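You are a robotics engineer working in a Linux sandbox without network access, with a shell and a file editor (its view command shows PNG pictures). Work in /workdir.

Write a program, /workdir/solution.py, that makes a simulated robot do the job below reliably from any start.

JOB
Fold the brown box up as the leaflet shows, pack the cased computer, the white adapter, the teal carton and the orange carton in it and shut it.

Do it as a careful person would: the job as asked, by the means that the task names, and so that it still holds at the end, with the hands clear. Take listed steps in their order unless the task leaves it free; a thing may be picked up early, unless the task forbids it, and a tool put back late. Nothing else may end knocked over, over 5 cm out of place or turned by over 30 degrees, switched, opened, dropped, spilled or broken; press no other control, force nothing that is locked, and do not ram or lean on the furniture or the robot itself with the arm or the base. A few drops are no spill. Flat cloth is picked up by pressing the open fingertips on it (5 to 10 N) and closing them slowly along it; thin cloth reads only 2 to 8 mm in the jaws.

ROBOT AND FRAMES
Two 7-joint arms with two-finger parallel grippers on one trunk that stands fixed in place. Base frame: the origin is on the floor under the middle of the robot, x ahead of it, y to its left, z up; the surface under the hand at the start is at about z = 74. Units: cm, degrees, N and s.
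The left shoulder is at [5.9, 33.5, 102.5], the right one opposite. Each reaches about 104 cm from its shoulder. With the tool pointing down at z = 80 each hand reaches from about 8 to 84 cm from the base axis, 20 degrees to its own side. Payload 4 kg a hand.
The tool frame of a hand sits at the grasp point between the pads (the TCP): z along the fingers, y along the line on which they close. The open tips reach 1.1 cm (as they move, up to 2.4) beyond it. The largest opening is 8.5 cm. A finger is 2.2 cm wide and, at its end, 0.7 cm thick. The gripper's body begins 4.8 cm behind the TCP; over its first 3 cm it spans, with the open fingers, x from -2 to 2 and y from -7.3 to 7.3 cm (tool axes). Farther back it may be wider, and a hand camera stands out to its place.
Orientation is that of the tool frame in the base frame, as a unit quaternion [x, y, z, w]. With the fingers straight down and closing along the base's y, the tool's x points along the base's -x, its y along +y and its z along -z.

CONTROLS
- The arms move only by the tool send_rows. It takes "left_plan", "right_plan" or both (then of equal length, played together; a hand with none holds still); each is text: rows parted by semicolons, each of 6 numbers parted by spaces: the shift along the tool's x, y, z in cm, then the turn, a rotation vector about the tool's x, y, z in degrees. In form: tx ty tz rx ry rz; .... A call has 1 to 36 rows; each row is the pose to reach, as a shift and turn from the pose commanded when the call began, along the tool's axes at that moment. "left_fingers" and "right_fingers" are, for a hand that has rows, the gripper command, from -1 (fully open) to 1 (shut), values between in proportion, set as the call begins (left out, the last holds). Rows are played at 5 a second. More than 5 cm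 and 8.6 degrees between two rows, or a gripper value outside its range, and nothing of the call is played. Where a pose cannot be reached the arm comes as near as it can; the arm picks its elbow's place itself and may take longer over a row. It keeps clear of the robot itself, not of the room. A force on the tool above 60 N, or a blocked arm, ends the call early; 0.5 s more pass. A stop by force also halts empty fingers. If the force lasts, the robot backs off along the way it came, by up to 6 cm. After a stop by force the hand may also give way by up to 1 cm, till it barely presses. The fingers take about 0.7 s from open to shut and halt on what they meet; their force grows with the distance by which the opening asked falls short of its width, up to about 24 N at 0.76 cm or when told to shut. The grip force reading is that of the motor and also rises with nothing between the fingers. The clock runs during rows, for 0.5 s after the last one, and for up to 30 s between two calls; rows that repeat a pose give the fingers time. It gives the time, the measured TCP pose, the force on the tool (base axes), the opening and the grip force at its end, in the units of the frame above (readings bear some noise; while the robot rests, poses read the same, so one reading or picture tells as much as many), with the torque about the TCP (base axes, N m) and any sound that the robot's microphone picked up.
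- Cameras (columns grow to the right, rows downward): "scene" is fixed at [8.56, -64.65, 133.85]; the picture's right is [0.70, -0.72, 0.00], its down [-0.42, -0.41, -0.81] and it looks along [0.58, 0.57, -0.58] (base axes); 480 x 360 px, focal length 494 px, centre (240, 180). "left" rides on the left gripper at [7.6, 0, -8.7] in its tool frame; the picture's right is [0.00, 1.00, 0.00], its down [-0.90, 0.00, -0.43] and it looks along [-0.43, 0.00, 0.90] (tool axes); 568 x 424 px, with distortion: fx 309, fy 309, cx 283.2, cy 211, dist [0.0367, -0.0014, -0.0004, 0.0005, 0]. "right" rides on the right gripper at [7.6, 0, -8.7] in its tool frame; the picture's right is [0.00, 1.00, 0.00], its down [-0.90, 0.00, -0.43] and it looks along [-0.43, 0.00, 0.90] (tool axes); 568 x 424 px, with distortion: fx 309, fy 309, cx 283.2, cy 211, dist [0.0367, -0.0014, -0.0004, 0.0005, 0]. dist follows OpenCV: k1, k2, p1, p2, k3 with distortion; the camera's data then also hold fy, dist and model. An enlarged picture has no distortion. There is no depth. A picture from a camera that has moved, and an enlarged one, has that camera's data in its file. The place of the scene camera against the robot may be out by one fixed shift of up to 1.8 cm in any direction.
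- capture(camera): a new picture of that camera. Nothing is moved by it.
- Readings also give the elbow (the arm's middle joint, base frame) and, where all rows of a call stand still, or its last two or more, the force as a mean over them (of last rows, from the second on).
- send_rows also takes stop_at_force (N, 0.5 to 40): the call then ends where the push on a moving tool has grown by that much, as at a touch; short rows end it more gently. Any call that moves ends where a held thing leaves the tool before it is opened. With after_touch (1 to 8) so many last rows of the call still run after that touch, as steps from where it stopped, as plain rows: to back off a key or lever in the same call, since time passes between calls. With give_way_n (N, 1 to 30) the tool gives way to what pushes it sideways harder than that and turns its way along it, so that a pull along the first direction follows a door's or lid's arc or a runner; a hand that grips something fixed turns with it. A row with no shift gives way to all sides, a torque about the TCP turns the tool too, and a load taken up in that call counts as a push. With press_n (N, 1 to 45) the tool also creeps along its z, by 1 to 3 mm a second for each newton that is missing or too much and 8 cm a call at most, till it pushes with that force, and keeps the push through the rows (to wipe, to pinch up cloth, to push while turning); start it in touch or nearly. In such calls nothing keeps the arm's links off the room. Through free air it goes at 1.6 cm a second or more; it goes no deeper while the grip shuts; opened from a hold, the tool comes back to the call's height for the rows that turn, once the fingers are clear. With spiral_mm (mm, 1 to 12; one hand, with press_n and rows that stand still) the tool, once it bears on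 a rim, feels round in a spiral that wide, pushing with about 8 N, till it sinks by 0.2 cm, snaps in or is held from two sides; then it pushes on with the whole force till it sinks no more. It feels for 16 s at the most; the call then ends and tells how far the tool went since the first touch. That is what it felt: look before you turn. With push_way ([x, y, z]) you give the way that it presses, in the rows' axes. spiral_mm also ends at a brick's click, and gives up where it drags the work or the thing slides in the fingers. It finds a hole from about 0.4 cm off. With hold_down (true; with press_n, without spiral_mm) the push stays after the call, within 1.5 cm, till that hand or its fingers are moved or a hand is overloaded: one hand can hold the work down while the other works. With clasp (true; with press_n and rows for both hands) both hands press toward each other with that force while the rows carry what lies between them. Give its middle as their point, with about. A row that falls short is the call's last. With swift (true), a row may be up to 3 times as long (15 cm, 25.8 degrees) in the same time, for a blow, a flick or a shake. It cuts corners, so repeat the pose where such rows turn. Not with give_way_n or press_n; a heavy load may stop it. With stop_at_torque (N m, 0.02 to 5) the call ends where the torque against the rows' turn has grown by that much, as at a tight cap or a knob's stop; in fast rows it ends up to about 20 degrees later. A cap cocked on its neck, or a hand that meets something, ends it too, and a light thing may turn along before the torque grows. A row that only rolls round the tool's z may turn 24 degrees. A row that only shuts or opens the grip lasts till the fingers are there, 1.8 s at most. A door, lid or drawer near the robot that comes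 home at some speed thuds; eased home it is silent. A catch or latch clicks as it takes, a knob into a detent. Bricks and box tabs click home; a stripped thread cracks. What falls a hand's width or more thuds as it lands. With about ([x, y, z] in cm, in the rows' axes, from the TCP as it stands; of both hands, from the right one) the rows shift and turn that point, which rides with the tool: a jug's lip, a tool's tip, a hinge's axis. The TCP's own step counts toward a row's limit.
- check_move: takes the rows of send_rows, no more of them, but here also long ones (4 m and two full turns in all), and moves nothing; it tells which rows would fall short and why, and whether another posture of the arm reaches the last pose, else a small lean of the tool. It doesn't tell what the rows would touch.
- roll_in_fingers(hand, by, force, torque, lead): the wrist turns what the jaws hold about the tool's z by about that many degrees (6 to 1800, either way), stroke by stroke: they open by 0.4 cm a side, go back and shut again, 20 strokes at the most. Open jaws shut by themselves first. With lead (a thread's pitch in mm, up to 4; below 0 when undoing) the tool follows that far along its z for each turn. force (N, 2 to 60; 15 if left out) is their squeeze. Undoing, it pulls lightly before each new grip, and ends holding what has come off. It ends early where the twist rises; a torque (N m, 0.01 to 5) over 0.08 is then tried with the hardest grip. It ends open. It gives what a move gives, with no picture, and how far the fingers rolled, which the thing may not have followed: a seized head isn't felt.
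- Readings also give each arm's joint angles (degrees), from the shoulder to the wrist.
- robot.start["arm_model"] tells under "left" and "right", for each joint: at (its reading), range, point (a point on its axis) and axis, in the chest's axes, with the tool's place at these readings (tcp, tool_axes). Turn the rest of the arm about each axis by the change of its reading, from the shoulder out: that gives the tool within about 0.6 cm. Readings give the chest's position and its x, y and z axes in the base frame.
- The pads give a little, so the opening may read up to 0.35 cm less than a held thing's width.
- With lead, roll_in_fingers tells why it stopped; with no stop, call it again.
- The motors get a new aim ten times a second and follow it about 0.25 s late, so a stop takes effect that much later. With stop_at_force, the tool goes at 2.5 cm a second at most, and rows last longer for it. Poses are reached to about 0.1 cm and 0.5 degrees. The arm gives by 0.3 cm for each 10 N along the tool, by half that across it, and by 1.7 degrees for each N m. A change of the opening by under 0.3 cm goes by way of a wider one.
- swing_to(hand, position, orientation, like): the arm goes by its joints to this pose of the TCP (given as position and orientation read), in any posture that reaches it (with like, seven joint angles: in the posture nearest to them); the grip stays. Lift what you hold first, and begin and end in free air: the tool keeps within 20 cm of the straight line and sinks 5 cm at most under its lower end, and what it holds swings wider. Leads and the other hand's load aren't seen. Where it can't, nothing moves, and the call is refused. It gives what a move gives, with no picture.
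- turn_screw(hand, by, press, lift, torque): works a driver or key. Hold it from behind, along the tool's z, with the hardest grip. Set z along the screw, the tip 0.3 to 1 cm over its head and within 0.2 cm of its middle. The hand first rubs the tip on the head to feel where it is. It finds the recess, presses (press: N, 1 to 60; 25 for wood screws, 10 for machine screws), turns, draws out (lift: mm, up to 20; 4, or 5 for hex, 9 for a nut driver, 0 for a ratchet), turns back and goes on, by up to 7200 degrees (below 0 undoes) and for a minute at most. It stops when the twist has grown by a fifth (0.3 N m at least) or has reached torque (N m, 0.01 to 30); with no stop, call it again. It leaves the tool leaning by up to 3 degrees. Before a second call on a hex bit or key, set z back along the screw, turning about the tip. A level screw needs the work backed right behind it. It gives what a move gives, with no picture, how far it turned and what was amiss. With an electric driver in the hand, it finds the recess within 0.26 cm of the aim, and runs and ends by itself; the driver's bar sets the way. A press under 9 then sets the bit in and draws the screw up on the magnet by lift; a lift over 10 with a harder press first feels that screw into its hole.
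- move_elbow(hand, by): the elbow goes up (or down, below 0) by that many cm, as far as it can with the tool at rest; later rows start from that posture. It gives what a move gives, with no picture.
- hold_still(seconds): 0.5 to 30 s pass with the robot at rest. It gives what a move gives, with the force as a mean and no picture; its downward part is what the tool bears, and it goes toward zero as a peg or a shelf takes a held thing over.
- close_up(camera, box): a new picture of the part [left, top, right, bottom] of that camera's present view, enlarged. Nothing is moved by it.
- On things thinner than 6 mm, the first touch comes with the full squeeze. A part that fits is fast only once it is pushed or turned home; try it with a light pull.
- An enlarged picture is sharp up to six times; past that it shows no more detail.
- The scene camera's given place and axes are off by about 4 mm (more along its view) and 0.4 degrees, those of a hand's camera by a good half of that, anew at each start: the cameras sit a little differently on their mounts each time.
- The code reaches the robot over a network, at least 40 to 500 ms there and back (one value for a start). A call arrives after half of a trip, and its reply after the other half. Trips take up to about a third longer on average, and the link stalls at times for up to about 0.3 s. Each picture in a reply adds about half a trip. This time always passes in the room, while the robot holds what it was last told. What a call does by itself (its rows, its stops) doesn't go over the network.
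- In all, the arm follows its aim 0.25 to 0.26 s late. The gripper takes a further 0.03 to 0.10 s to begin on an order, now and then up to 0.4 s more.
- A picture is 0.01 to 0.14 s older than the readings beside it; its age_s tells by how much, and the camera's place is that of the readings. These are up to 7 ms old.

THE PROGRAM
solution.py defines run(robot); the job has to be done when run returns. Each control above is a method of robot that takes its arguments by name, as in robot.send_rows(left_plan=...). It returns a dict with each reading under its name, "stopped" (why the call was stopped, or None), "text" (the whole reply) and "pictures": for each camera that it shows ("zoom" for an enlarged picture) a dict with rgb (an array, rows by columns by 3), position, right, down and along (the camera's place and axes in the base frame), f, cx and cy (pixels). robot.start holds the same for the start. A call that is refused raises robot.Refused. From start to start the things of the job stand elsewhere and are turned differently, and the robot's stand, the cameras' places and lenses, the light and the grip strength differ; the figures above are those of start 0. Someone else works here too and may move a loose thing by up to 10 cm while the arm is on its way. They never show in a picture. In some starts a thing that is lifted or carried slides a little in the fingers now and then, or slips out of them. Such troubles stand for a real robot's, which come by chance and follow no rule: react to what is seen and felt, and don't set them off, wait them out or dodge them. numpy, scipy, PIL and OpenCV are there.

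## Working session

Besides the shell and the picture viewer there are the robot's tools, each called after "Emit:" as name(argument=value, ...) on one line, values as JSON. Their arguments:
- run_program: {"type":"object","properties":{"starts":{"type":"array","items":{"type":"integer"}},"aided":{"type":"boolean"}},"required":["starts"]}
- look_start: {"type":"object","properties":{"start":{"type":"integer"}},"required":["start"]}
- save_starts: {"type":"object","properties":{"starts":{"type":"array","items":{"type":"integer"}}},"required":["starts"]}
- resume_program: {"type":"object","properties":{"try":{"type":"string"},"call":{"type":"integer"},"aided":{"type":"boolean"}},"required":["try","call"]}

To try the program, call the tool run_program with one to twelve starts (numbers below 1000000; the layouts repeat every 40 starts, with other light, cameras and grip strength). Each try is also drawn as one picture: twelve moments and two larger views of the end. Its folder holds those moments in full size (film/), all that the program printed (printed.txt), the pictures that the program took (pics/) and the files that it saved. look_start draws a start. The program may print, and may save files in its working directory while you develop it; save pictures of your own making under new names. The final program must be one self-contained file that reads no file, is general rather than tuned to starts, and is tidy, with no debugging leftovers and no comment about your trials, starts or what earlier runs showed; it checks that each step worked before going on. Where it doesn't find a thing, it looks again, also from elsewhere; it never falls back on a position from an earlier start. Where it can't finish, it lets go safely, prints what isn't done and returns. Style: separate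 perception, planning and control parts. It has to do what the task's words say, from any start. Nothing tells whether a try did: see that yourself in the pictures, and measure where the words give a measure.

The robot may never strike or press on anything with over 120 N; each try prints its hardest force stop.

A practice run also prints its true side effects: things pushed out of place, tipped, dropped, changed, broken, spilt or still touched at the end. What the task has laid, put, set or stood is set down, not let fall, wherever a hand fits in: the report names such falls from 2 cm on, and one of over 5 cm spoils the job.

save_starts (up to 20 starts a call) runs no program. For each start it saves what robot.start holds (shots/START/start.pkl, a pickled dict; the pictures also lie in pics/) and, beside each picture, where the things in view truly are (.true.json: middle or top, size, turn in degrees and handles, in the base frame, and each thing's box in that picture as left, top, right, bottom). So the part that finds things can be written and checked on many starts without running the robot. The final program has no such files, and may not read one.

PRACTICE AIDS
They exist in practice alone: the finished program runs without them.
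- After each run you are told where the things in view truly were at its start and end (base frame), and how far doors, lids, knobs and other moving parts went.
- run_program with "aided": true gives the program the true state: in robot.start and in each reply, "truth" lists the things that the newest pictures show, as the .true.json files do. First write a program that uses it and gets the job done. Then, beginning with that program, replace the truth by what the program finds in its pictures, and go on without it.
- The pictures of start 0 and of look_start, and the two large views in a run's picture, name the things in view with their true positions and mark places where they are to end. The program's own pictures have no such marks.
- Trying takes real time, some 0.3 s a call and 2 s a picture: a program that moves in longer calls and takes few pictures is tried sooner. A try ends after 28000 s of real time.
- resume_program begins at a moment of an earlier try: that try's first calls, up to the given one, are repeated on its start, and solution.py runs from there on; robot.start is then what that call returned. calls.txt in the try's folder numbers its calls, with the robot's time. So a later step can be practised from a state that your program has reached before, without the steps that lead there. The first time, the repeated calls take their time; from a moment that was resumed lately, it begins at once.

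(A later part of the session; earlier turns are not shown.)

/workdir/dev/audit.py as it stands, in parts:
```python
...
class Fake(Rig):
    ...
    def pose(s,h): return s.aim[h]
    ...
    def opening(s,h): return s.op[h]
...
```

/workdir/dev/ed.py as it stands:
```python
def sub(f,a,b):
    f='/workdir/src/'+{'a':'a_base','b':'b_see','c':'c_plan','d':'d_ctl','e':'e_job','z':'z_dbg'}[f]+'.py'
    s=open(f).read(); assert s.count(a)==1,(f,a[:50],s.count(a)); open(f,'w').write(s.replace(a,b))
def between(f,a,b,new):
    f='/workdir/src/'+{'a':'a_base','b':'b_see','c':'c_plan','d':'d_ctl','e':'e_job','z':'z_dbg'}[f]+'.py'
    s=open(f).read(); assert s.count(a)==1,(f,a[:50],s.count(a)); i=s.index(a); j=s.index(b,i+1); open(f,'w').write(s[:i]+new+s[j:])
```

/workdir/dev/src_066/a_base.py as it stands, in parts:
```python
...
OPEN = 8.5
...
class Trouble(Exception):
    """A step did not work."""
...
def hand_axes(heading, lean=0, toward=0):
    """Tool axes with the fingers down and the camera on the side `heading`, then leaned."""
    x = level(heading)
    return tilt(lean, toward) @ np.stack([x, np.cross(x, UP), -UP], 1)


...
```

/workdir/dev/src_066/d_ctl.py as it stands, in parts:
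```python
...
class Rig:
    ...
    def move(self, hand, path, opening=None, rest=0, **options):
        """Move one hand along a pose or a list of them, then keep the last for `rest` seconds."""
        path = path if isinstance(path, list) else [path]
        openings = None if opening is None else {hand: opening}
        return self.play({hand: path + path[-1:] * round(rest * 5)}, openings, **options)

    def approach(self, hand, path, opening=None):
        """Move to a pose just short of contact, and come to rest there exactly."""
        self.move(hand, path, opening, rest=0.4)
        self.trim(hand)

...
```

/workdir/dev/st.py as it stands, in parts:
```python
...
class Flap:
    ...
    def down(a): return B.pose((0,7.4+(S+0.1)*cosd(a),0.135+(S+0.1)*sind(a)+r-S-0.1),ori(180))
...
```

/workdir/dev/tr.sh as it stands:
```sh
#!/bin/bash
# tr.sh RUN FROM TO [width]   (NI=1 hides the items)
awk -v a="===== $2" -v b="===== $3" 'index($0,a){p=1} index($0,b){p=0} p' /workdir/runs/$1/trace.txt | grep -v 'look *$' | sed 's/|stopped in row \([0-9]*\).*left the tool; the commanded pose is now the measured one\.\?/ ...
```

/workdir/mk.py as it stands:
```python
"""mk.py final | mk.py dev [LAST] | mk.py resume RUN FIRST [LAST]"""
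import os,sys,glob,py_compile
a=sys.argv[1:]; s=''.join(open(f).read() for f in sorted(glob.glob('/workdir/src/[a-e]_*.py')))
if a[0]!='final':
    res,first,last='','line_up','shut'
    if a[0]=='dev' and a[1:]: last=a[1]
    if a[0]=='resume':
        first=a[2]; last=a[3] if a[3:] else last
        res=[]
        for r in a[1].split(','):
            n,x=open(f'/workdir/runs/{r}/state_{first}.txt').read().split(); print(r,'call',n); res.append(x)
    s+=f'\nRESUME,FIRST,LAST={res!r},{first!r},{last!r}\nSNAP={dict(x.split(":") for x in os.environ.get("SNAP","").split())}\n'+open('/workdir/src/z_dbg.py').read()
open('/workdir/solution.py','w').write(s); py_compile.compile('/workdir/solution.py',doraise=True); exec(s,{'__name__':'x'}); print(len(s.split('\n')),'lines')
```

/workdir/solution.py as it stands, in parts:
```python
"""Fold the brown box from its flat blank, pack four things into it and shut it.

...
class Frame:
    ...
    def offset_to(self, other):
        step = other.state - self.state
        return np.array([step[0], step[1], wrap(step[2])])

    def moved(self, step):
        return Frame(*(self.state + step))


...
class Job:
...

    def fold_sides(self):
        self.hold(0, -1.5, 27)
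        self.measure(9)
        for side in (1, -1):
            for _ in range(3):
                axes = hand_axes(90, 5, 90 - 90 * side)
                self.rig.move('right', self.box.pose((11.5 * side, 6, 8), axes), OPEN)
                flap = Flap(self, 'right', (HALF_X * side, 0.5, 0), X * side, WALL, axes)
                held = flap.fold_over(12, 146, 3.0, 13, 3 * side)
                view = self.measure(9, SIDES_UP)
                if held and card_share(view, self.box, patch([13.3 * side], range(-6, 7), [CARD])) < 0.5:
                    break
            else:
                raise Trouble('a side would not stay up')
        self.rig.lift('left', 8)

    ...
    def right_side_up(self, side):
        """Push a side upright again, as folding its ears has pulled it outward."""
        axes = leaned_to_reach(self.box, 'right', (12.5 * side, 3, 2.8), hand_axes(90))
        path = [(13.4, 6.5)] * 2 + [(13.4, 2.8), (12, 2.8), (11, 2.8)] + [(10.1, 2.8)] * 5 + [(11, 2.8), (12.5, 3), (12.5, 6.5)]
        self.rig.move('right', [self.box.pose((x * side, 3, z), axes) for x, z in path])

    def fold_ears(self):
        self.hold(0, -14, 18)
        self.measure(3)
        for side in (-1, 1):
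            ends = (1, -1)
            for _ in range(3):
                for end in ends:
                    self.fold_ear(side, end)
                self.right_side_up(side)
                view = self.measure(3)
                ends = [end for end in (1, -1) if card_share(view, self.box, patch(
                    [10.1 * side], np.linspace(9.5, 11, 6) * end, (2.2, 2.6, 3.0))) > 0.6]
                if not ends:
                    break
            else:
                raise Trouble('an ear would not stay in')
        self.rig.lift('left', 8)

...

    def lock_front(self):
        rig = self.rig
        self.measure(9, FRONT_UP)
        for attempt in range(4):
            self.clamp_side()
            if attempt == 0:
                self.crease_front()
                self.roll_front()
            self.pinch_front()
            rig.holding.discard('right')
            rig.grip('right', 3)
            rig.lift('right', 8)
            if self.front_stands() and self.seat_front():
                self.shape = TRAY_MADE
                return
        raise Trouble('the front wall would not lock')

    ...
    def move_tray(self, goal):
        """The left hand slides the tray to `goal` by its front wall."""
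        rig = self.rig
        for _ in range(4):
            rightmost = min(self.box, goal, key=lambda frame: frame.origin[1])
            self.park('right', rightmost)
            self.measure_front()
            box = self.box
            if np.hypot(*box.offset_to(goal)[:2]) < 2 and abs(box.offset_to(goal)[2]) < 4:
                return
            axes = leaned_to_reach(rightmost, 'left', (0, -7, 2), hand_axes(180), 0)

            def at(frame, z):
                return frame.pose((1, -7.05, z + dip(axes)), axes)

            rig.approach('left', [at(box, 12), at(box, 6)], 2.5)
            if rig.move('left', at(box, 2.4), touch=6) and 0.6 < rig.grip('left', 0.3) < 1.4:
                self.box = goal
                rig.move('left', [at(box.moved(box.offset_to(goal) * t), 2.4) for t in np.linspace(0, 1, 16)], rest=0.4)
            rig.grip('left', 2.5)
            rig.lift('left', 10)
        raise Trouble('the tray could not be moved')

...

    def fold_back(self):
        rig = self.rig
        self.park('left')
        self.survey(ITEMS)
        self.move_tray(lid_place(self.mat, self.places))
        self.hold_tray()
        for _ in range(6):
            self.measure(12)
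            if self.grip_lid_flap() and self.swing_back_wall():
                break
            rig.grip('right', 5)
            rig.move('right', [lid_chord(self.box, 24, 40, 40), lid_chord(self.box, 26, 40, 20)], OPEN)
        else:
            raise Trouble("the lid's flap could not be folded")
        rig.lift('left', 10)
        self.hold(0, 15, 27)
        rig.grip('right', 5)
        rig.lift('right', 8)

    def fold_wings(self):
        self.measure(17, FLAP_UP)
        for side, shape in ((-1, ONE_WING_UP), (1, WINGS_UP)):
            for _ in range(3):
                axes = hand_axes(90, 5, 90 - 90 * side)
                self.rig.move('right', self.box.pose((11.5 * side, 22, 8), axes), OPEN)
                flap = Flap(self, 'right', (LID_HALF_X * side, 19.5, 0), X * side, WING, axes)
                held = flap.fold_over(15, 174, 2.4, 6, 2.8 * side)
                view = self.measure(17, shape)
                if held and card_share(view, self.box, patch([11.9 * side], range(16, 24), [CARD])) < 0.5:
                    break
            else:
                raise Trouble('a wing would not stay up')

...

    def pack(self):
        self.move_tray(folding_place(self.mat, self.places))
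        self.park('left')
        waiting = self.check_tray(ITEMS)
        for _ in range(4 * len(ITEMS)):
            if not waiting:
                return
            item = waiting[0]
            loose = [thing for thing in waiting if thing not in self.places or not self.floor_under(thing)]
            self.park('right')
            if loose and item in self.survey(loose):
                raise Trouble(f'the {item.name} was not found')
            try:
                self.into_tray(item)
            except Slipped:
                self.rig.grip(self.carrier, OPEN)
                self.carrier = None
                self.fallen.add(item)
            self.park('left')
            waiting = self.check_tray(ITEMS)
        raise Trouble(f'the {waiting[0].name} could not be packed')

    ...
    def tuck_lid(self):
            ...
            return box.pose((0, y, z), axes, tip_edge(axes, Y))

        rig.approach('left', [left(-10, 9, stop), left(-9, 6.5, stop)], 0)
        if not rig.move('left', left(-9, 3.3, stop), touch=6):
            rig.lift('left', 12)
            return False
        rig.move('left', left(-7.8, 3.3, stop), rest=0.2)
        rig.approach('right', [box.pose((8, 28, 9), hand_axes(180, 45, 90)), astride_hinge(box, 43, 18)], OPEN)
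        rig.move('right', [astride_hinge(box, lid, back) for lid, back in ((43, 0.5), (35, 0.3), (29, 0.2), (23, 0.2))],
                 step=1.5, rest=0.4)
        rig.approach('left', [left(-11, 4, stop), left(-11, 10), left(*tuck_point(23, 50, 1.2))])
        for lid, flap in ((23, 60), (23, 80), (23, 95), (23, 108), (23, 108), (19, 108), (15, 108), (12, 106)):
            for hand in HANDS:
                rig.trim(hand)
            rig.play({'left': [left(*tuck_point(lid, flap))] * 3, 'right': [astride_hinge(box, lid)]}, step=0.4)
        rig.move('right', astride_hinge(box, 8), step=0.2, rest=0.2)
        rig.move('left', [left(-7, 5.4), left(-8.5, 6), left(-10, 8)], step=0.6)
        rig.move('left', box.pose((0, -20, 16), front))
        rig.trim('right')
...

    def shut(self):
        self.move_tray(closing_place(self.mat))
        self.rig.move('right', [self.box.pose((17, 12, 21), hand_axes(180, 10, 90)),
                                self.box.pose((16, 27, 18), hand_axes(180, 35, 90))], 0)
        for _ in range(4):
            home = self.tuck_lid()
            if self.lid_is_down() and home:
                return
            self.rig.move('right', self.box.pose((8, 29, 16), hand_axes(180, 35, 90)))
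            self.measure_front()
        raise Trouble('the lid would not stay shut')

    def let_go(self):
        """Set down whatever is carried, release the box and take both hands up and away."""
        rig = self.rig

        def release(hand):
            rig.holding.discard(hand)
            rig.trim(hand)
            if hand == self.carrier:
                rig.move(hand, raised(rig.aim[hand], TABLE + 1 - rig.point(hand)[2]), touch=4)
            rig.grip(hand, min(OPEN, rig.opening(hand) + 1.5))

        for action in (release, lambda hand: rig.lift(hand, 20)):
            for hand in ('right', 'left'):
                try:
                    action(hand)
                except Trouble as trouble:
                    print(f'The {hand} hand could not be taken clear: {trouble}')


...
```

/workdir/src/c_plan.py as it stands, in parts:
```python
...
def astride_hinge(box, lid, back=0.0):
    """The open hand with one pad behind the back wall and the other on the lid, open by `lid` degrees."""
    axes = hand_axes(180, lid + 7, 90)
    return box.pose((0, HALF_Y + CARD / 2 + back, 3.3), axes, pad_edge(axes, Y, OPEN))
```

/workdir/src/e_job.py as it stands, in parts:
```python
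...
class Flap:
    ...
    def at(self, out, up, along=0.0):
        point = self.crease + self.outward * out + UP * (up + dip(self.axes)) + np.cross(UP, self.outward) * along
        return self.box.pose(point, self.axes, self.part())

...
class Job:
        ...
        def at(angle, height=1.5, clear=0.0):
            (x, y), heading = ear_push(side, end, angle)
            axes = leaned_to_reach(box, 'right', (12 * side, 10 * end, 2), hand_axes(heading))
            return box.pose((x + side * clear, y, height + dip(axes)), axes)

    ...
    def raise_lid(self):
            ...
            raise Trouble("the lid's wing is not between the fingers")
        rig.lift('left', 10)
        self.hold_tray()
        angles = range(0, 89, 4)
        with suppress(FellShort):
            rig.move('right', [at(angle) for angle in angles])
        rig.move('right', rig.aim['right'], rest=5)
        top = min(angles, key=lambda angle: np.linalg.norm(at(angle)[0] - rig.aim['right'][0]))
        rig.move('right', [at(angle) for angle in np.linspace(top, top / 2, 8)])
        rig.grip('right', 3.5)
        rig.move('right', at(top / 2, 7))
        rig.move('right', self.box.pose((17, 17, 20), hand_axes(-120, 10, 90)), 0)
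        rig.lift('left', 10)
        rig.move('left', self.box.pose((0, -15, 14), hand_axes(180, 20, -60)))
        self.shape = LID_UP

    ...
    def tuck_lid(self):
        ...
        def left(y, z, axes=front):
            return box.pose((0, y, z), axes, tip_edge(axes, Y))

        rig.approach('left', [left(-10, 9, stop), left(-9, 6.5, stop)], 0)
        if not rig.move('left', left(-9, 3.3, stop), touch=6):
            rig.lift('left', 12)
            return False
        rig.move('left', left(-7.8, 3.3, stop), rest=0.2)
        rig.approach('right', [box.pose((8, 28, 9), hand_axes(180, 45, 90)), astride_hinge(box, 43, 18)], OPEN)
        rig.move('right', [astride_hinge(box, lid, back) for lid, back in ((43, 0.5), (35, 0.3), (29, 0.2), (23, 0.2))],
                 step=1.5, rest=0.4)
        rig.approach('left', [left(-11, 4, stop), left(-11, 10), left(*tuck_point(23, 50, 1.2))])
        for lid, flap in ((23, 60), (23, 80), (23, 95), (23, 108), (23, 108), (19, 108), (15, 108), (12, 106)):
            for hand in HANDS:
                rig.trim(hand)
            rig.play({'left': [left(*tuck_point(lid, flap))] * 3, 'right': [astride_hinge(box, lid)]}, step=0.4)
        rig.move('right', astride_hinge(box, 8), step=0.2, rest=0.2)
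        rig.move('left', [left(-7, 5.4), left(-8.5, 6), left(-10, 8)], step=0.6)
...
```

```bash
cd /workdir; for r in 068_start92 068_start94; do echo == $r; grep -B1 -A0 "set_down.*left the tool" runs/$r/trace.txt | sed 's/|stopped in row \([0-9]*\).*left the tool; the commanded pose is now the measured one\.\?/|LEFT\1/' | cut -c1-190; done; grep -h "out of reach" runs/068*/trace.txt | cut -c1-230; grep -h "pick.lift" runs/068*/trace.txt | head; dev/tr.sh 068_start104 pack shut 120 | grep -E "set_down.lift|Slip|pick.grip|pick.lift"
```

```text
== 068_start92
316 t715 into_tray.pick.grip R [1.9 -13.9 0.6] F[0 0 2] o5.40 comp[48.2,-6.1,75.3]83t0
317 t717 pack.into_tray.set_down R [0.3 -9.2 5.7] F[0 0 0] o0.00 |LEFT8 comp[48.3,-5.9,75.3]79t0
== 068_start94
389 t844 into_tray.pick.grip L [-15.5 -51.8 0.8] F[0 0 1] o3.80 
390 t846 into_tray.set_aside.set_down L [-9.5 -38.7 4.8] F[-1 2 1] o0.00 |LEFT10 teal[68.3,31.6,75.2]-103t0
--
405 t874 into_tray.pick.grip L [-13.9 -48.8 0.8] F[0 0 0] o3.79 
406 t876 into_tray.set_aside.set_down L [-9.7 -39.1 4.8] F[0 3 -1] o0.02 |LEFT8 teal[67.1,29.3,75.2]-102t0
--
433 t930 into_tray.pick.grip R [1.9 -13.9 0.8] F[0 0 0] o3.78 
434 t932 pack.into_tray.set_down R [2.5 -10.4 6.3] F[0 1 0] o0.00 |LEFT8 teal[51.7,-2.3,75.2]-100t0
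290 t596 raise_lid lhold26 R [9.1 7.3 11. ] F[2 4 -10] o0.29 |right hand out of reach, approached as far as the arm can: row 23 (row 23: the arm would meet the other arm; short by 0.4 cm and 2.0 degrees) box[55.6,-6.7,74.4]176t2 B
319 t675 raise_lid lhold24 R [9.1 7. 11.1] F[0 3 -9] o0.34 |right hand out of reach, approached as far as the arm can: row 23 (row 23: the arm would meet the other arm; short by 0.3 cm and 1.0 degrees) box[55.2,-6.9,74.4]176t2 LBE
321 t682 raise_lid lhold25 R [9.1 7. 11.1] F[-1 1 -10] o0.34 |right hand out of reach, approached as far as the arm can: row 1 (row 1: the arm would meet the other arm; short by 0.4 cm and 2.0 degrees) 
294 t651 raise_lid lhold23 R [9.2 7.8 11.2] F[0 3 -7] o0.35 |right hand out of reach, approached as far as the arm can: row 23 (row 23: the arm would meet the other arm; short by 1.1 cm and 5.0 degrees) BW79 LID5
296 t658 raise_lid lhold21 R [9.1 7.8 11.2] F[0 1 -8] o0.28 |right hand out of reach, approached as far as the arm can: row 1 (row 1: the arm would meet the other arm; short by 0.4 cm and 0.0 degrees) 
322 pick.grip L [-13.7 -37.8 0.4] F[0 0 0] o5.38 
326 set_aside.set_down.lift L [1.9 -14.4 8.2] F[1 0 0] o6.33 
334 pick.grip R [2.4 -13.8 0.7] F[0 0 0] o5.42 comp[52.6,-6.3,75.4]-71t0
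338 set_down.lift R [-3.5 1.8 7.9] F[0 -1 0] o6.32 
352 pick.grip L [1.3 -38.4 0.7] F[0 0 0] o3.98 
356 set_aside.set_down.lift L [2.0 -14.0 7.9] F[0 0 1] o4.89 
364 pick.grip R [1.9 -13.9 0.8] F[0 0 0] o4.02 
368 set_down.lift R [4.8 2.8 8.0 ] F[0 0 0] o4.90 
382 pick.grip L [-28.3 -48.6 0.7] F[0 0 0] o3.81 
386 set_aside.set_down.lift L [1.9 -14.1 7.9] F[0 1 0] o4.68 
394 pick.grip R [1.9 -14.1 0.9] F[0 0 0] o3.80 
398 set_down.lift R [4.2 -2.9 7.9] F[0 0 -1] o4.68 
412 pick.grip L [-5.3 -46.5 0.9] F[0 0 0] o4.01 
416 set_aside.set_down.lift L [1.8 -14.2 8.0 ] F[0 0 0] o4.90 
426 pick.grip R [1.2 -14.6 0.7] F[0 0 0] o4.59 
432 set_aside.set_down.lift R [1.7 -14.1 8.1] F[0 0 0] o5.49 
450 pick.grip R [2.6 -13.6 0.6] F[0 0 1] o4.59 
454 set_down.lift R [-4.2 -3.0 8.0 ] F[0 -1 0] o5.49 
```

```bash
cd /workdir; for r in runs/068* runs/067*; do echo $r $(awk '/===== raise_lid/{p=1} /===== pack/{p=0} p' $r/trace.txt | grep -o "BW[0-9-]*\|LID[0-9-]*" | tr '\n' ' ') '|' $(awk '/===== shut/{p=1} p' $r/trace.txt | grep -A1 "tuck_lid.approach R" | sed -E 's/ (comp|adap|teal|oran)\[[^ ]*//g; s/^[0-9]* t[0-9]* [a-z_.]* //; s/o8\.[0-9]*//' | tr '\n' ' '); done
```

```text
runs/068_start100 LID-0 BW0 BW84 LID5 BW42 LID3 BW39 LID5 | R [0.1 21.6 5.9] F[-1 0 0] LID8 R [-0.1 3.6 4.5] F[1 1 2] box[54.6,-6.0,74.1]180t0 LID62 BW91 LBE90 RBE90
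runs/068_start101 LID0 BW0 BW83 LID6 BW46 LID-1 BW38 LID6 | R [-0.2 22.2 5.9] F[0 0 0] LID8 R [0. 3.2 4.5] F[0 1 1] LID63 BW91 LBE90 RBE90
runs/068_start104 LID0 BW0 BW88 BW52 LID-10 BW42 LID-3 | R [0.1 21.6 6. ] F[-1 0 0] LID0 R [-0.1 3.5 4.3] F[0 2 1] box[54.6,-5.7,74.1]-180t0 LID63 BW91 LBE90 RBE90
runs/068_start105 LID-0 BW0 BW83 LID6 BW48 LID-2 BW40 LID5 | R [0.2 21.5 5.8] F[-1 -1 0] R [-0.3 3.6 4.4] F[0 2 1] box[54.8,-6.1,74.1]180t0 LID63 BW91 LBE90 RBE90
runs/068_start90 LID2 LID0 BW0 BW86 LID2 LID-5 BW50 BW41 LID2 | R [-0.1 21.9 5.7] F[-1 -1 0] R [0. 3.4 4.3] F[1 2 1] box[50.1,-7.5,74.1]-180t0 LID64 BW91 LBE90 RBE90
runs/068_start91 LID-0 BW0 BW85 LID4 BW50 LID-6 BW41 LID2 | R [0.2 21.9 5.5] F[0 0 0] R [-0.2 3.4 4.8] F[0 1 1] box[54.4,-6.0,74.1]180t0 LID61 BW91 LBE90 RBE90
runs/068_start92 LID0 BW0 BW86 LID3 BW50 LID-6 BW42 LID2 | R [0. 21.8 5.8] F[0 0 0] R [-0. 3.6 4.3] F[0 2 1] box[49.9,-7.8,74.1]-179t0 LID63 BW91 LBE90 RBE90
runs/068_start94 LID-0 BW0 BW79 LID5 BW45 LID-3 BW33 LID5 | R [-0.1 22.2 6. ] F[2 8 7] box[54.8,-5.3,74.1]-176t0 LID24 R [0.1 3.1 3.8] F[0 1 1] box[54.7,-5.9,74.1]-177t0 LID69 BW91 RBE90 LBE90
runs/068_start96 LID2 BW0 LID-0 BW85 LID4 BW46 LID-1 BW41 LID5 | R [0.2 21.8 5.4] F[-1 0 0] R [-0. 3.5 4.5] F[1 2 1] box[54.7,-5.8,74.1]-180t0 LID63 BW91 RBE90 LBE90
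runs/068_start97 LID-0 BW0 BW83 LID6 BW42 LID3 BW38 LID6 | R [0.1 21.8 5.6] F[0 0 0] LID8 R [-0.2 3.6 4.6] F[0 1 1] box[54.3,-5.8,74.1]-180t0 LID62 BW91 LBE90 RBE90
runs/067_start116 LID2 BW0 BW86 BW49 LID-4 BW42 LID3 | R [-0. 22. 5.6] F[0 0 0] R [-0.1 3.4 4.4] F[1 1 1] box[60.1,-4.6,74.1]180t0 LID63 BW91 LBE90 RBE90
runs/067_start87 LID-0 BW0 BW84 LID4 BW45 LID-1 BW37 LID5 | R [0. 22.1 6.1] F[3 8 7] box[54.7,-5.5,74.1]-175t0 LID27 R [0. 3. 3.8] F[0 1 1] box[54.8,-6.1,74.1]-175t0 LID70 BW91 RBE90
runs/067_start89 LID0 BW0 BW87 LID-7 BW51 LID1 BW42 | R [0.1 21.7 6. ] F[-1 0 0] LID3 R [-0.1 3.7 4.3] F[0 1 1] box[50.1,-7.6,74.1]180t0 LID63 BW91 RBE90
```

```bash
cd /workdir; cat > /tmp/e1.py <<'EOF'
exec(open('dev/ed.py').read())
sub('e','''        rig.approach('right', [box.pose((8, 28, 9), hand_axes(180, 45, 90)), astride_hinge(box, 43, 18)], OPEN)
''','''        rig.approach('right', [box.pose((8, 29, 9), hand_axes(180, 45, 90)), astride_hinge(box, 43, 23)], OPEN)
''')
sub('e','''        rig.move('right', [at(angle) for angle in np.linspace(top, top / 2, 8)])
''','''        if top < 60 or rig.opening('right') < 0.1:
            raise Trouble('the lid did not come up')
        rig.move('right', [at(angle) for angle in np.linspace(top, top / 2, 8)])
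''')
EOF
python3 /tmp/e1.py; python3 dev/audit.py; python3 mk.py resume 068_start94,067_start87,067_start116 shut; sed -n '1,/^def search_box/p' src/b_see.py
```

```text
('fold_ears.fold_ear', 'right') 39/-30:L-0.8 39/-30:L-0.8
('lock_front.pinch_front', 'left') 54/-30:G0.2
068_start94 call 486
067_start87 call 407
067_start116 call 473
1738 lines


# ======================================================================================
# Perception
# ======================================================================================

MAT_TONE = np.array([0.76, 1.0, 0.88], np.float32)      # the green mat under white light
# The hand's own open fingers in its picture: one of them, as (right, down) per unit of depth.
OWN_FINGER = np.array([(0.31, 0.12), (0.46, 0.12), (0.68, 0.32), (1.0, 0.42), (1.0, 0.8),
                       (0.55, 0.8), (0.52, 0.55), (0.38, 0.5), (0.31, 0.3)])

Mat = namedtuple('Mat', 'near far left right')
Edges = namedtuple('Edges', 'view points normals pixels expected')
Sighting = namedtuple('Sighting', 'frame score')


def sample(image, pixels):
    """The image's values at an array of shape (rows, columns, 2) of pixel places."""
    pixels = pixels.astype(np.float32)
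    return cv2.remap(image, pixels[..., 0], pixels[..., 1], cv2.INTER_LINEAR,
                     borderMode=cv2.BORDER_REPLICATE)


def shades(tone):
    """Lightness, and how much redder and bluer than green a colour is."""
    total = tone.sum(-1) + 0.06
    return total / 3, (tone[..., 0] - tone[..., 1]) / total, (tone[..., 2] - tone[..., 1]) / total


def has_colour(tone, ranges):
    return np.all([(low <= v) & (v <= high) for v, (low, high) in zip(shades(tone), ranges)], 0)


class Camera:
    """What has been learned of one hand's camera: its colour cast and its error of mounting."""

    def __init__(self):
        self.gain = None
        self.mount = np.zeros(6)     # a shift and a turn, in the camera's own axes

    def balance(self, rgb):
        if self.gain is None:
            red, green, blue = np.moveaxis(rgb, -1, 0)
            mat = (green > 1.12 * red) & (green < 1.9 * red) & (green > 1.03 * blue) & (green > 50)
            if mat.mean() < 0.02:
                return rgb / 150
            self.gain = MAT_TONE / np.median(rgb[mat], 0)
        return rgb * self.gain


class View:
    """One picture, and the mapping from the room into it."""

    def __init__(self, picture, camera):
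        self.camera = camera
        self.tone = camera.balance(cv2.GaussianBlur(picture['rgb'].astype(np.float32), (0, 0), 0.7))
        self.position = np.array(picture['position'], float)
        self.axes = np.array([picture[key] for key in ('right', 'down', 'along')], float).T
        self.focal = np.array([picture['f'], picture.get('fy') or picture['f']])
        self.centre = np.array([picture['cx'], picture['cy']])
        self.lens = np.zeros(5) if picture.get('dist') is None else picture['dist']

    def project(self, points, mount=None):
        mount = self.camera.mount if mount is None else mount
        seen = (points - self.position) @ self.axes - mount[:3]
        seen = seen @ Rotation.from_rotvec(np.radians(mount[3:])).as_matrix()
        x, y = (np.clip(seen[..., i] / np.maximum(seen[..., 2], 0.1), -3, 3) for i in (0, 1))
        k1, k2, p1, p2, k3 = self.lens
        r2 = np.minimum(x * x + y * y, 2)
        scale = 1 + r2 * (k1 + r2 * (k2 + r2 * k3))
        bent = (x * scale + 2 * p1 * x * y + p2 * (r2 + 2 * x * x),
                y * scale + 2 * p2 * x * y + p1 * (r2 + 2 * y * y))
        return np.stack(bent, -1) * self.focal + self.centre

    def shows(self, pixels, margin=2):
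        size = np.array(self.tone.shape[1::-1]) - 1
        return np.all((pixels >= margin) & (pixels <= size - margin), -1)

    def clear_of_fingers(self, pixels):
        mask = np.ones(self.tone.shape[:2], np.float32)
        for side in (1, -1):
            cv2.fillPoly(mask, [np.int32(OWN_FINGER * (side, 1) * self.focal + self.centre)], 0)
        return self.shows(pixels) & (sample(mask, pixels) > 0.5)


class Plan:
    """A level grid over a part of the table; its rows run along x and its columns along y."""

    def __init__(self, x_range, y_range, height, cell):
        self.cell = cell
        x, y = np.meshgrid(np.arange(*x_range, cell), np.arange(*y_range, cell), indexing='ij')
        self.points = np.stack([x, y, np.full_like(x, TABLE + height)], -1)

    def picture(self, view):
        """The colours that the view shows on the grid, and where in the picture they lie."""
        pixels = view.project(self.points)
        return sample(view.tone, pixels) * view.shows(pixels)[..., None], pixels

    def stencil(self, polygons, yaw, radius):
        """The polygons, turned by `yaw`, as a mask around the middle of a square of cells."""
        half = int(radius / self.cell)
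        mask = np.zeros((2 * half + 1,) * 2, np.uint8)
        for polygon in polygons:
            cells = (polygon @ turn(UP, yaw).T)[:, 1::-1] / self.cell + half
            cv2.fillConvexPoly(mask, cv2.convexHull(np.int32(np.round(cells * 16))), 1, shift=4)
        return mask.astype(np.float32)


def correlate(image, kernel):
    return cv2.filter2D(image.astype(np.float32), -1, kernel, borderType=cv2.BORDER_CONSTANT)


def find_mat(views):
    plan = Plan((20, 110), (-85, 65), 0, 0.5)
    green = np.any([has_colour(plan.picture(view)[0], GREEN) for view in views], 0)
    green = cv2.morphologyEx(green.astype(np.uint8), cv2.MORPH_OPEN, np.ones((4, 4)))
    if green.sum() < 2000:
        return None
    (near, right), (far, left) = np.percentile(plan.points[green > 0][:, :2], (0.2, 99.8), 0)
    return Mat(near, far, left, right)


def search_box(views, shape, last=None):
```

Emit:
resume_program(try="runs/068_start94", call=486, aided=true)

```text
start 94: the program ran to its end; ended at 1122 s after 39 calls; force stops 0; side effects: none; picture: runs/069_start94/film.png
truly, at the start (base frame, cm): brown box middle [55.7, -3.8, 74.1], turned 152.0 degrees; cased computer middle [62.4, 23.1, 75.3], turned 123.0 degrees; brown box inside top [55.6, -3.9, 74.3], turned 152.0 degrees; white adapter middle [69.3, 13.1, 75.2], turned 88.0 degrees; teal carton middle [69.9, 34.7, 75.2], turned -104.0 degrees; orange carton middle [59.5, 36.0, 75.1], turned -142.0 degrees; brown box right back ear middle [41.0, -6.5, 74.1], turned to 0.0 degrees (shut 90.0, open 0.0); brown box right side middle [45.4, 1.8, 74.1], turned to 0.0 degrees (shut 90.0, open 0.0); brown box back wall middle [51.2, -12.1, 74.1], turned to -0.0 degrees (shut 90.0, open 0.0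); brown box right lid wing middle [37.4, -15.2, 74.1], turned to 0.0 degrees (shut 90.0, open 0.0); brown box right front ear middle [49.9, 10.3, 74.1], turned to 0.0 degrees (shut 90.0, open 0.0); brown box lid middle [47.0, -20.0, 74.1], turned to 0.0 degrees (shut 90.0, open 0.0); brown box front wall middle [60.2, 4.6, 74.1], turned to -0.0 degrees (shut 90.0, open 0.0); brown box wall top middle [61.3, 6.7, 74.1], turned to -0.0 degrees (shut 90.0, open 0.0); brown box left back ear middle [61.6, -17.6, 74.1], turned to 0.0 degrees (shut 90.0, open 0.0); brown box left side middle [66.0, -9.3, 74.1], turned to 0.0 degrees (shut 90.0, open 0.0)
truly, at the end (base frame, cm): brown box middle [54.2, -5.7, 74.1], turned -180.0 degrees; cased computer middle [57.7, -7.6, 75.6], turned 0.0 degrees; brown box inside top [54.2, -5.9, 74.3], turned -180.0 degrees; white adapter middle [49.2, -8.7, 75.5], turned 0.0 degrees; teal carton middle [49.9, -2.8, 75.5], turned -180.0 degrees; orange carton middle [58.2, -2.0, 75.4], turned 0.0 degrees; brown box back wall middle [54.3, -13.2, 76.2], turned to 87.1 degrees (shut 90.0, open 0.0); brown box wall top middle [54.2, 1.4, 78.3], turned to 82.1 degrees (shut 90.0, open 0.0); brown box left back ear middle [61.6, -12.8, 76.2], turned to 89.5 degrees (shut 90.0, open 0.0); brown box right back ear middle [46.9, -12.8, 76.2], turned to 89.5 degrees (shut 90.0, open 0.0); brown box lid middle [54.2, -6.4, 78.0], turned to 95.0 degrees (shut 90.0, open 0.0); brown box front wall middle [54.2, 1.7, 76.2], turned to 89.3 degrees (shut 90.0, open 0.0); brown box inner wall middle [54.2, 1.0, 76.3], turned to 96.8 degrees (shut 90.0, open 0.0); brown box left lid wing middle [63.3, -6.1, 76.4], turned to 94.1 degrees (shut 90.0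, open 0.0); brown box right lid wing middle [45.0, -6.2, 76.4], turned to 89.8 degrees (shut 90.0, open 0.0); brown box left side middle [63.9, -5.6, 76.2], turned to 89.5 degrees (shut 90.0, open 0.0)
truly, parts that move: brown box right back ear turns from 90 (shut) to 0 (open) degrees: 0 at the start, -2.2 to 153.2 on the way, 89.5 at the end; brown box right side turns from 90 (shut) to 0 (open) degrees: 0 at the start, 0 to 135.4 on the way, 89.5 at the end; brown box back wall turns from 90 (shut) to 0 (open) degrees: -0 at the start, -0.8 to 90.6 on the way, 87.1 at the end; brown box right lid wing turns from 90 (shut) to 0 (open) degrees: 0 at the start, 0 to 164.9 on the way, 89.8 at the end; brown box right front ear turns from 90 (shut) to 0 (open) degrees: 0 at the start, -2.2 to 149.7 on the way, 89.5 at the end; brown box lid turns from 90 (shut) to 0 (open) degrees: 0 at the start, -2.8 to 95 on the way, 95 at the end; brown box front wall turns from 90 (shut) to 0 (open) degrees: -0 at the start, -0.1 to 91.7 on the way, 89.3 at the end; brown box wall top turns from 90 (shut) to 0 (open) degrees: -0 at the start, -0.2 to 97.9 on the way, 82.1 at the end
The box is folded, packed and shut.
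```

```bash
cd /workdir; r=$(ls runs | tail -1); echo $r; NI=1 dev/tr.sh $r shut zzz 140 | tail -25 | head -21
```

```text
069_start94
503 approach R [0.1 26.9 5.7] F[0 0 0] o8.50 
504  R [0.1 3.5 4.4] F[0 1 1] o8.50 box[54.3,-5.9]-180t0 LID64 BW91 LBE90 RBE90
505 approach L [-0.0 -8.3 9.7] F[0 0 0] o0.00 
506  L [-0.0 -7.6 8.2] F[0 -1 1] o0.00 R [0.0 3.1 4.3] F[0 0 0] o8.50 LF61 LID70 BW86
507  L [-0.0 -7.2 7.8] F[0 -2 1] o0.00 R [0.0 3.3 4.3] F[0 0 0] o8.50 LF70 LID73 BW84
508  L [-0.0 -6.7 7.5] F[-1 -4 1] o0.00 R [-0.0 3.3 4.3] F[1 3 -1] o8.50 LF83
509  L [-0.0 -6.4 7.4] F[0 -5 2] o0.00 R [-0.0 3.4 4.3] F[0 4 -1] o8.50 LF92
510  L [-0.0 -6.3 7.4] F[1 -6 3] o0.00 R [-0.1 3.4 4.4] F[0 6 -2] o8.50 LF96
511  L [-0.0 -6.5 6.5] F[-1 -7 2] o0.00 R [-0.0 3.2 4.1] F[0 7 -1] o8.50 LF100 LID76
512  L [0.0 -6.6 5.5] F[0 -7 1] o0.00 R [-0.0 3.2 3.8] F[1 7 0] o8.50 LF106 LID79
513  L [0.0 -6.7 4.8] F[0 -7 0] o0.00 R [-0.0 3.1 3.6] F[0 8 1] o8.50 LID82
514  R [-0.1 3.1 3.6] F[1 10 6] o8.50 
515  L [0.1 -10.3 7.8] F[-1 0 -1] o0.00 BW89 LF94
516  L [0.0 -19.6 15.9] F[1 0 0] o0.00 
517  R [0.0 3.0 2.8] F[1 -2 4] o8.50 LID91 BW87 LF88
518  R [0.1 3.1 2.4] F[0 -1 3] o8.50 LID95 LF84
519  R [0.0 22.3 4.7] F[0 1 0] o8.50 
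520 shut.lid_is_down R [0.1 13.7 17.2] F[0 0 0] o8.50 
    fit_box 54.22 -5.23 181.76 moved -0.15 0.91 1.73 n 76/192 ERR 0.02 0.47 1.76
    card_share 0.00
    card_share 0.95
```

```bash
cd /workdir; cat > /tmp/e1.py <<'EOF'
exec(open('dev/ed.py').read())
sub('e','''        except Trouble as trouble:
            print(f'Stopped''','''        except (Trouble, ValueError, cv2.error) as trouble:
            print(f'Stopped''')
sub('e','''        path = [(13.4, 6.5)] * 2 + [(13.4, 2.8), (12, 2.8), (11, 2.8)] + [(10.1, 2.8)] * 5 + [(11, 2.8), (12.5, 3), (12.5, 6.5)]
''','''        path = ([(13.4, 6.5)] * 2 + [(13.4, 2.8), (12, 2.8), (11, 2.8)] + [(10.1, 2.8)] * 5
                + [(11, 2.8), (12.5, 3), (12.5, 6.5)])
''')
sub('e','''        rig.move('right', [astride_hinge(box, lid, back) for lid, back in ((43, 0.5), (35, 0.3), (29, 0.2), (23, 0.2))],
                 step=1.5, rest=0.4)
''','''        rig.move('right', [astride_hinge(box, *place) for place in ((43, 0.5), (35, 0.3), (29, 0.2), (23, 0.2))],
                 step=1.5, rest=0.4)
''')
sub('e','''                rig.move('left', [at(box.moved(box.offset_to(goal) * t), 2.4) for t in np.linspace(0, 1, 16)], rest=0.4)
''','''                way = [box.moved(box.offset_to(goal) * share) for share in np.linspace(0, 1, 16)]
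                rig.move('left', [at(frame, 2.4) for frame in way], rest=0.4)
''')
sub('e','''    def fold_sides(self):
''','''    def fold_sides(self):
        """Fold both side walls up, while the left hand holds the floor down."""
''')
sub('e','''    def fold_ears(self):
''','''    def fold_ears(self):
        """Fold the ears at both ends of both sides inward."""
''')
sub('e','''    def lock_front(self):
''','''    def lock_front(self):
        """Fold the inner wall over the ears till its tabs are in the floor's slots."""
''')
sub('e','''    def fold_back(self):
''','''    def fold_back(self):
        """Crease the back wall and the lid's flap; the left hand ends holding the lid flat."""
''')
sub('e','''    def fold_wings(self):
''','''    def fold_wings(self):
        """Fold the lid's wings far enough that they stay inside the side walls."""
''')
sub('e','''    def pack(self):
''','''    def pack(self):
        """Put the things in one by one, till a look into the tray shows each in its place."""
''')
sub('e','''    def shut(self):
''','''    def shut(self):
        """Tuck the lid in, till it is seen to stay down."""
''')
sub('a','"""Fold the brown box from its flat blank, pack four things into it and shut it.','"""Fold the brown box from its flat blank as the leaflet shows, pack four things into it and shut it.')
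EOF
python3 /tmp/e1.py; python3 mk.py final; awk 'length>120{print FILENAME": "FNR": "length}' solution.py; python3 -m pyflakes solution.py 2>&1 | head; grep -n -i "truth\|debug\|open(\|pickle\|start [0-9]\|trial\|TODO" solution.py; grep -n "print(" solution.py; python3 - <<'EOF'
import re,ast
s=open('/workdir/solution.py').read(); t=ast.parse(s)
names=[n.name for n in ast.walk(t) if isinstance(n,(ast.FunctionDef,ast.ClassDef))]+[x.id for n in t.body if isinstance(n,ast.Assign) for g in n.targets for x in ast.walk(g) if isinstance(x,ast.Name)]
print('unused:',[n for n in set(names) if len(re.findall(r'\b'+n+r'\b',s))<2])
EOF
cp -r src dev/src_070; md5sum solution.py
```

```text
1656 lines
python3.13: No module named pyflakes
1637:                    print(f'The {hand} hand could not be taken clear: {trouble}')
1651:            print(f'Stopped: {trouble}. Not done: {", ".join(name for name, _ in steps[index:])}.')
1654:        print('The box is folded, packed and shut.')
unused: []
a3a501e3f13f3e66de950a0b9ae368b8  solution.py
```

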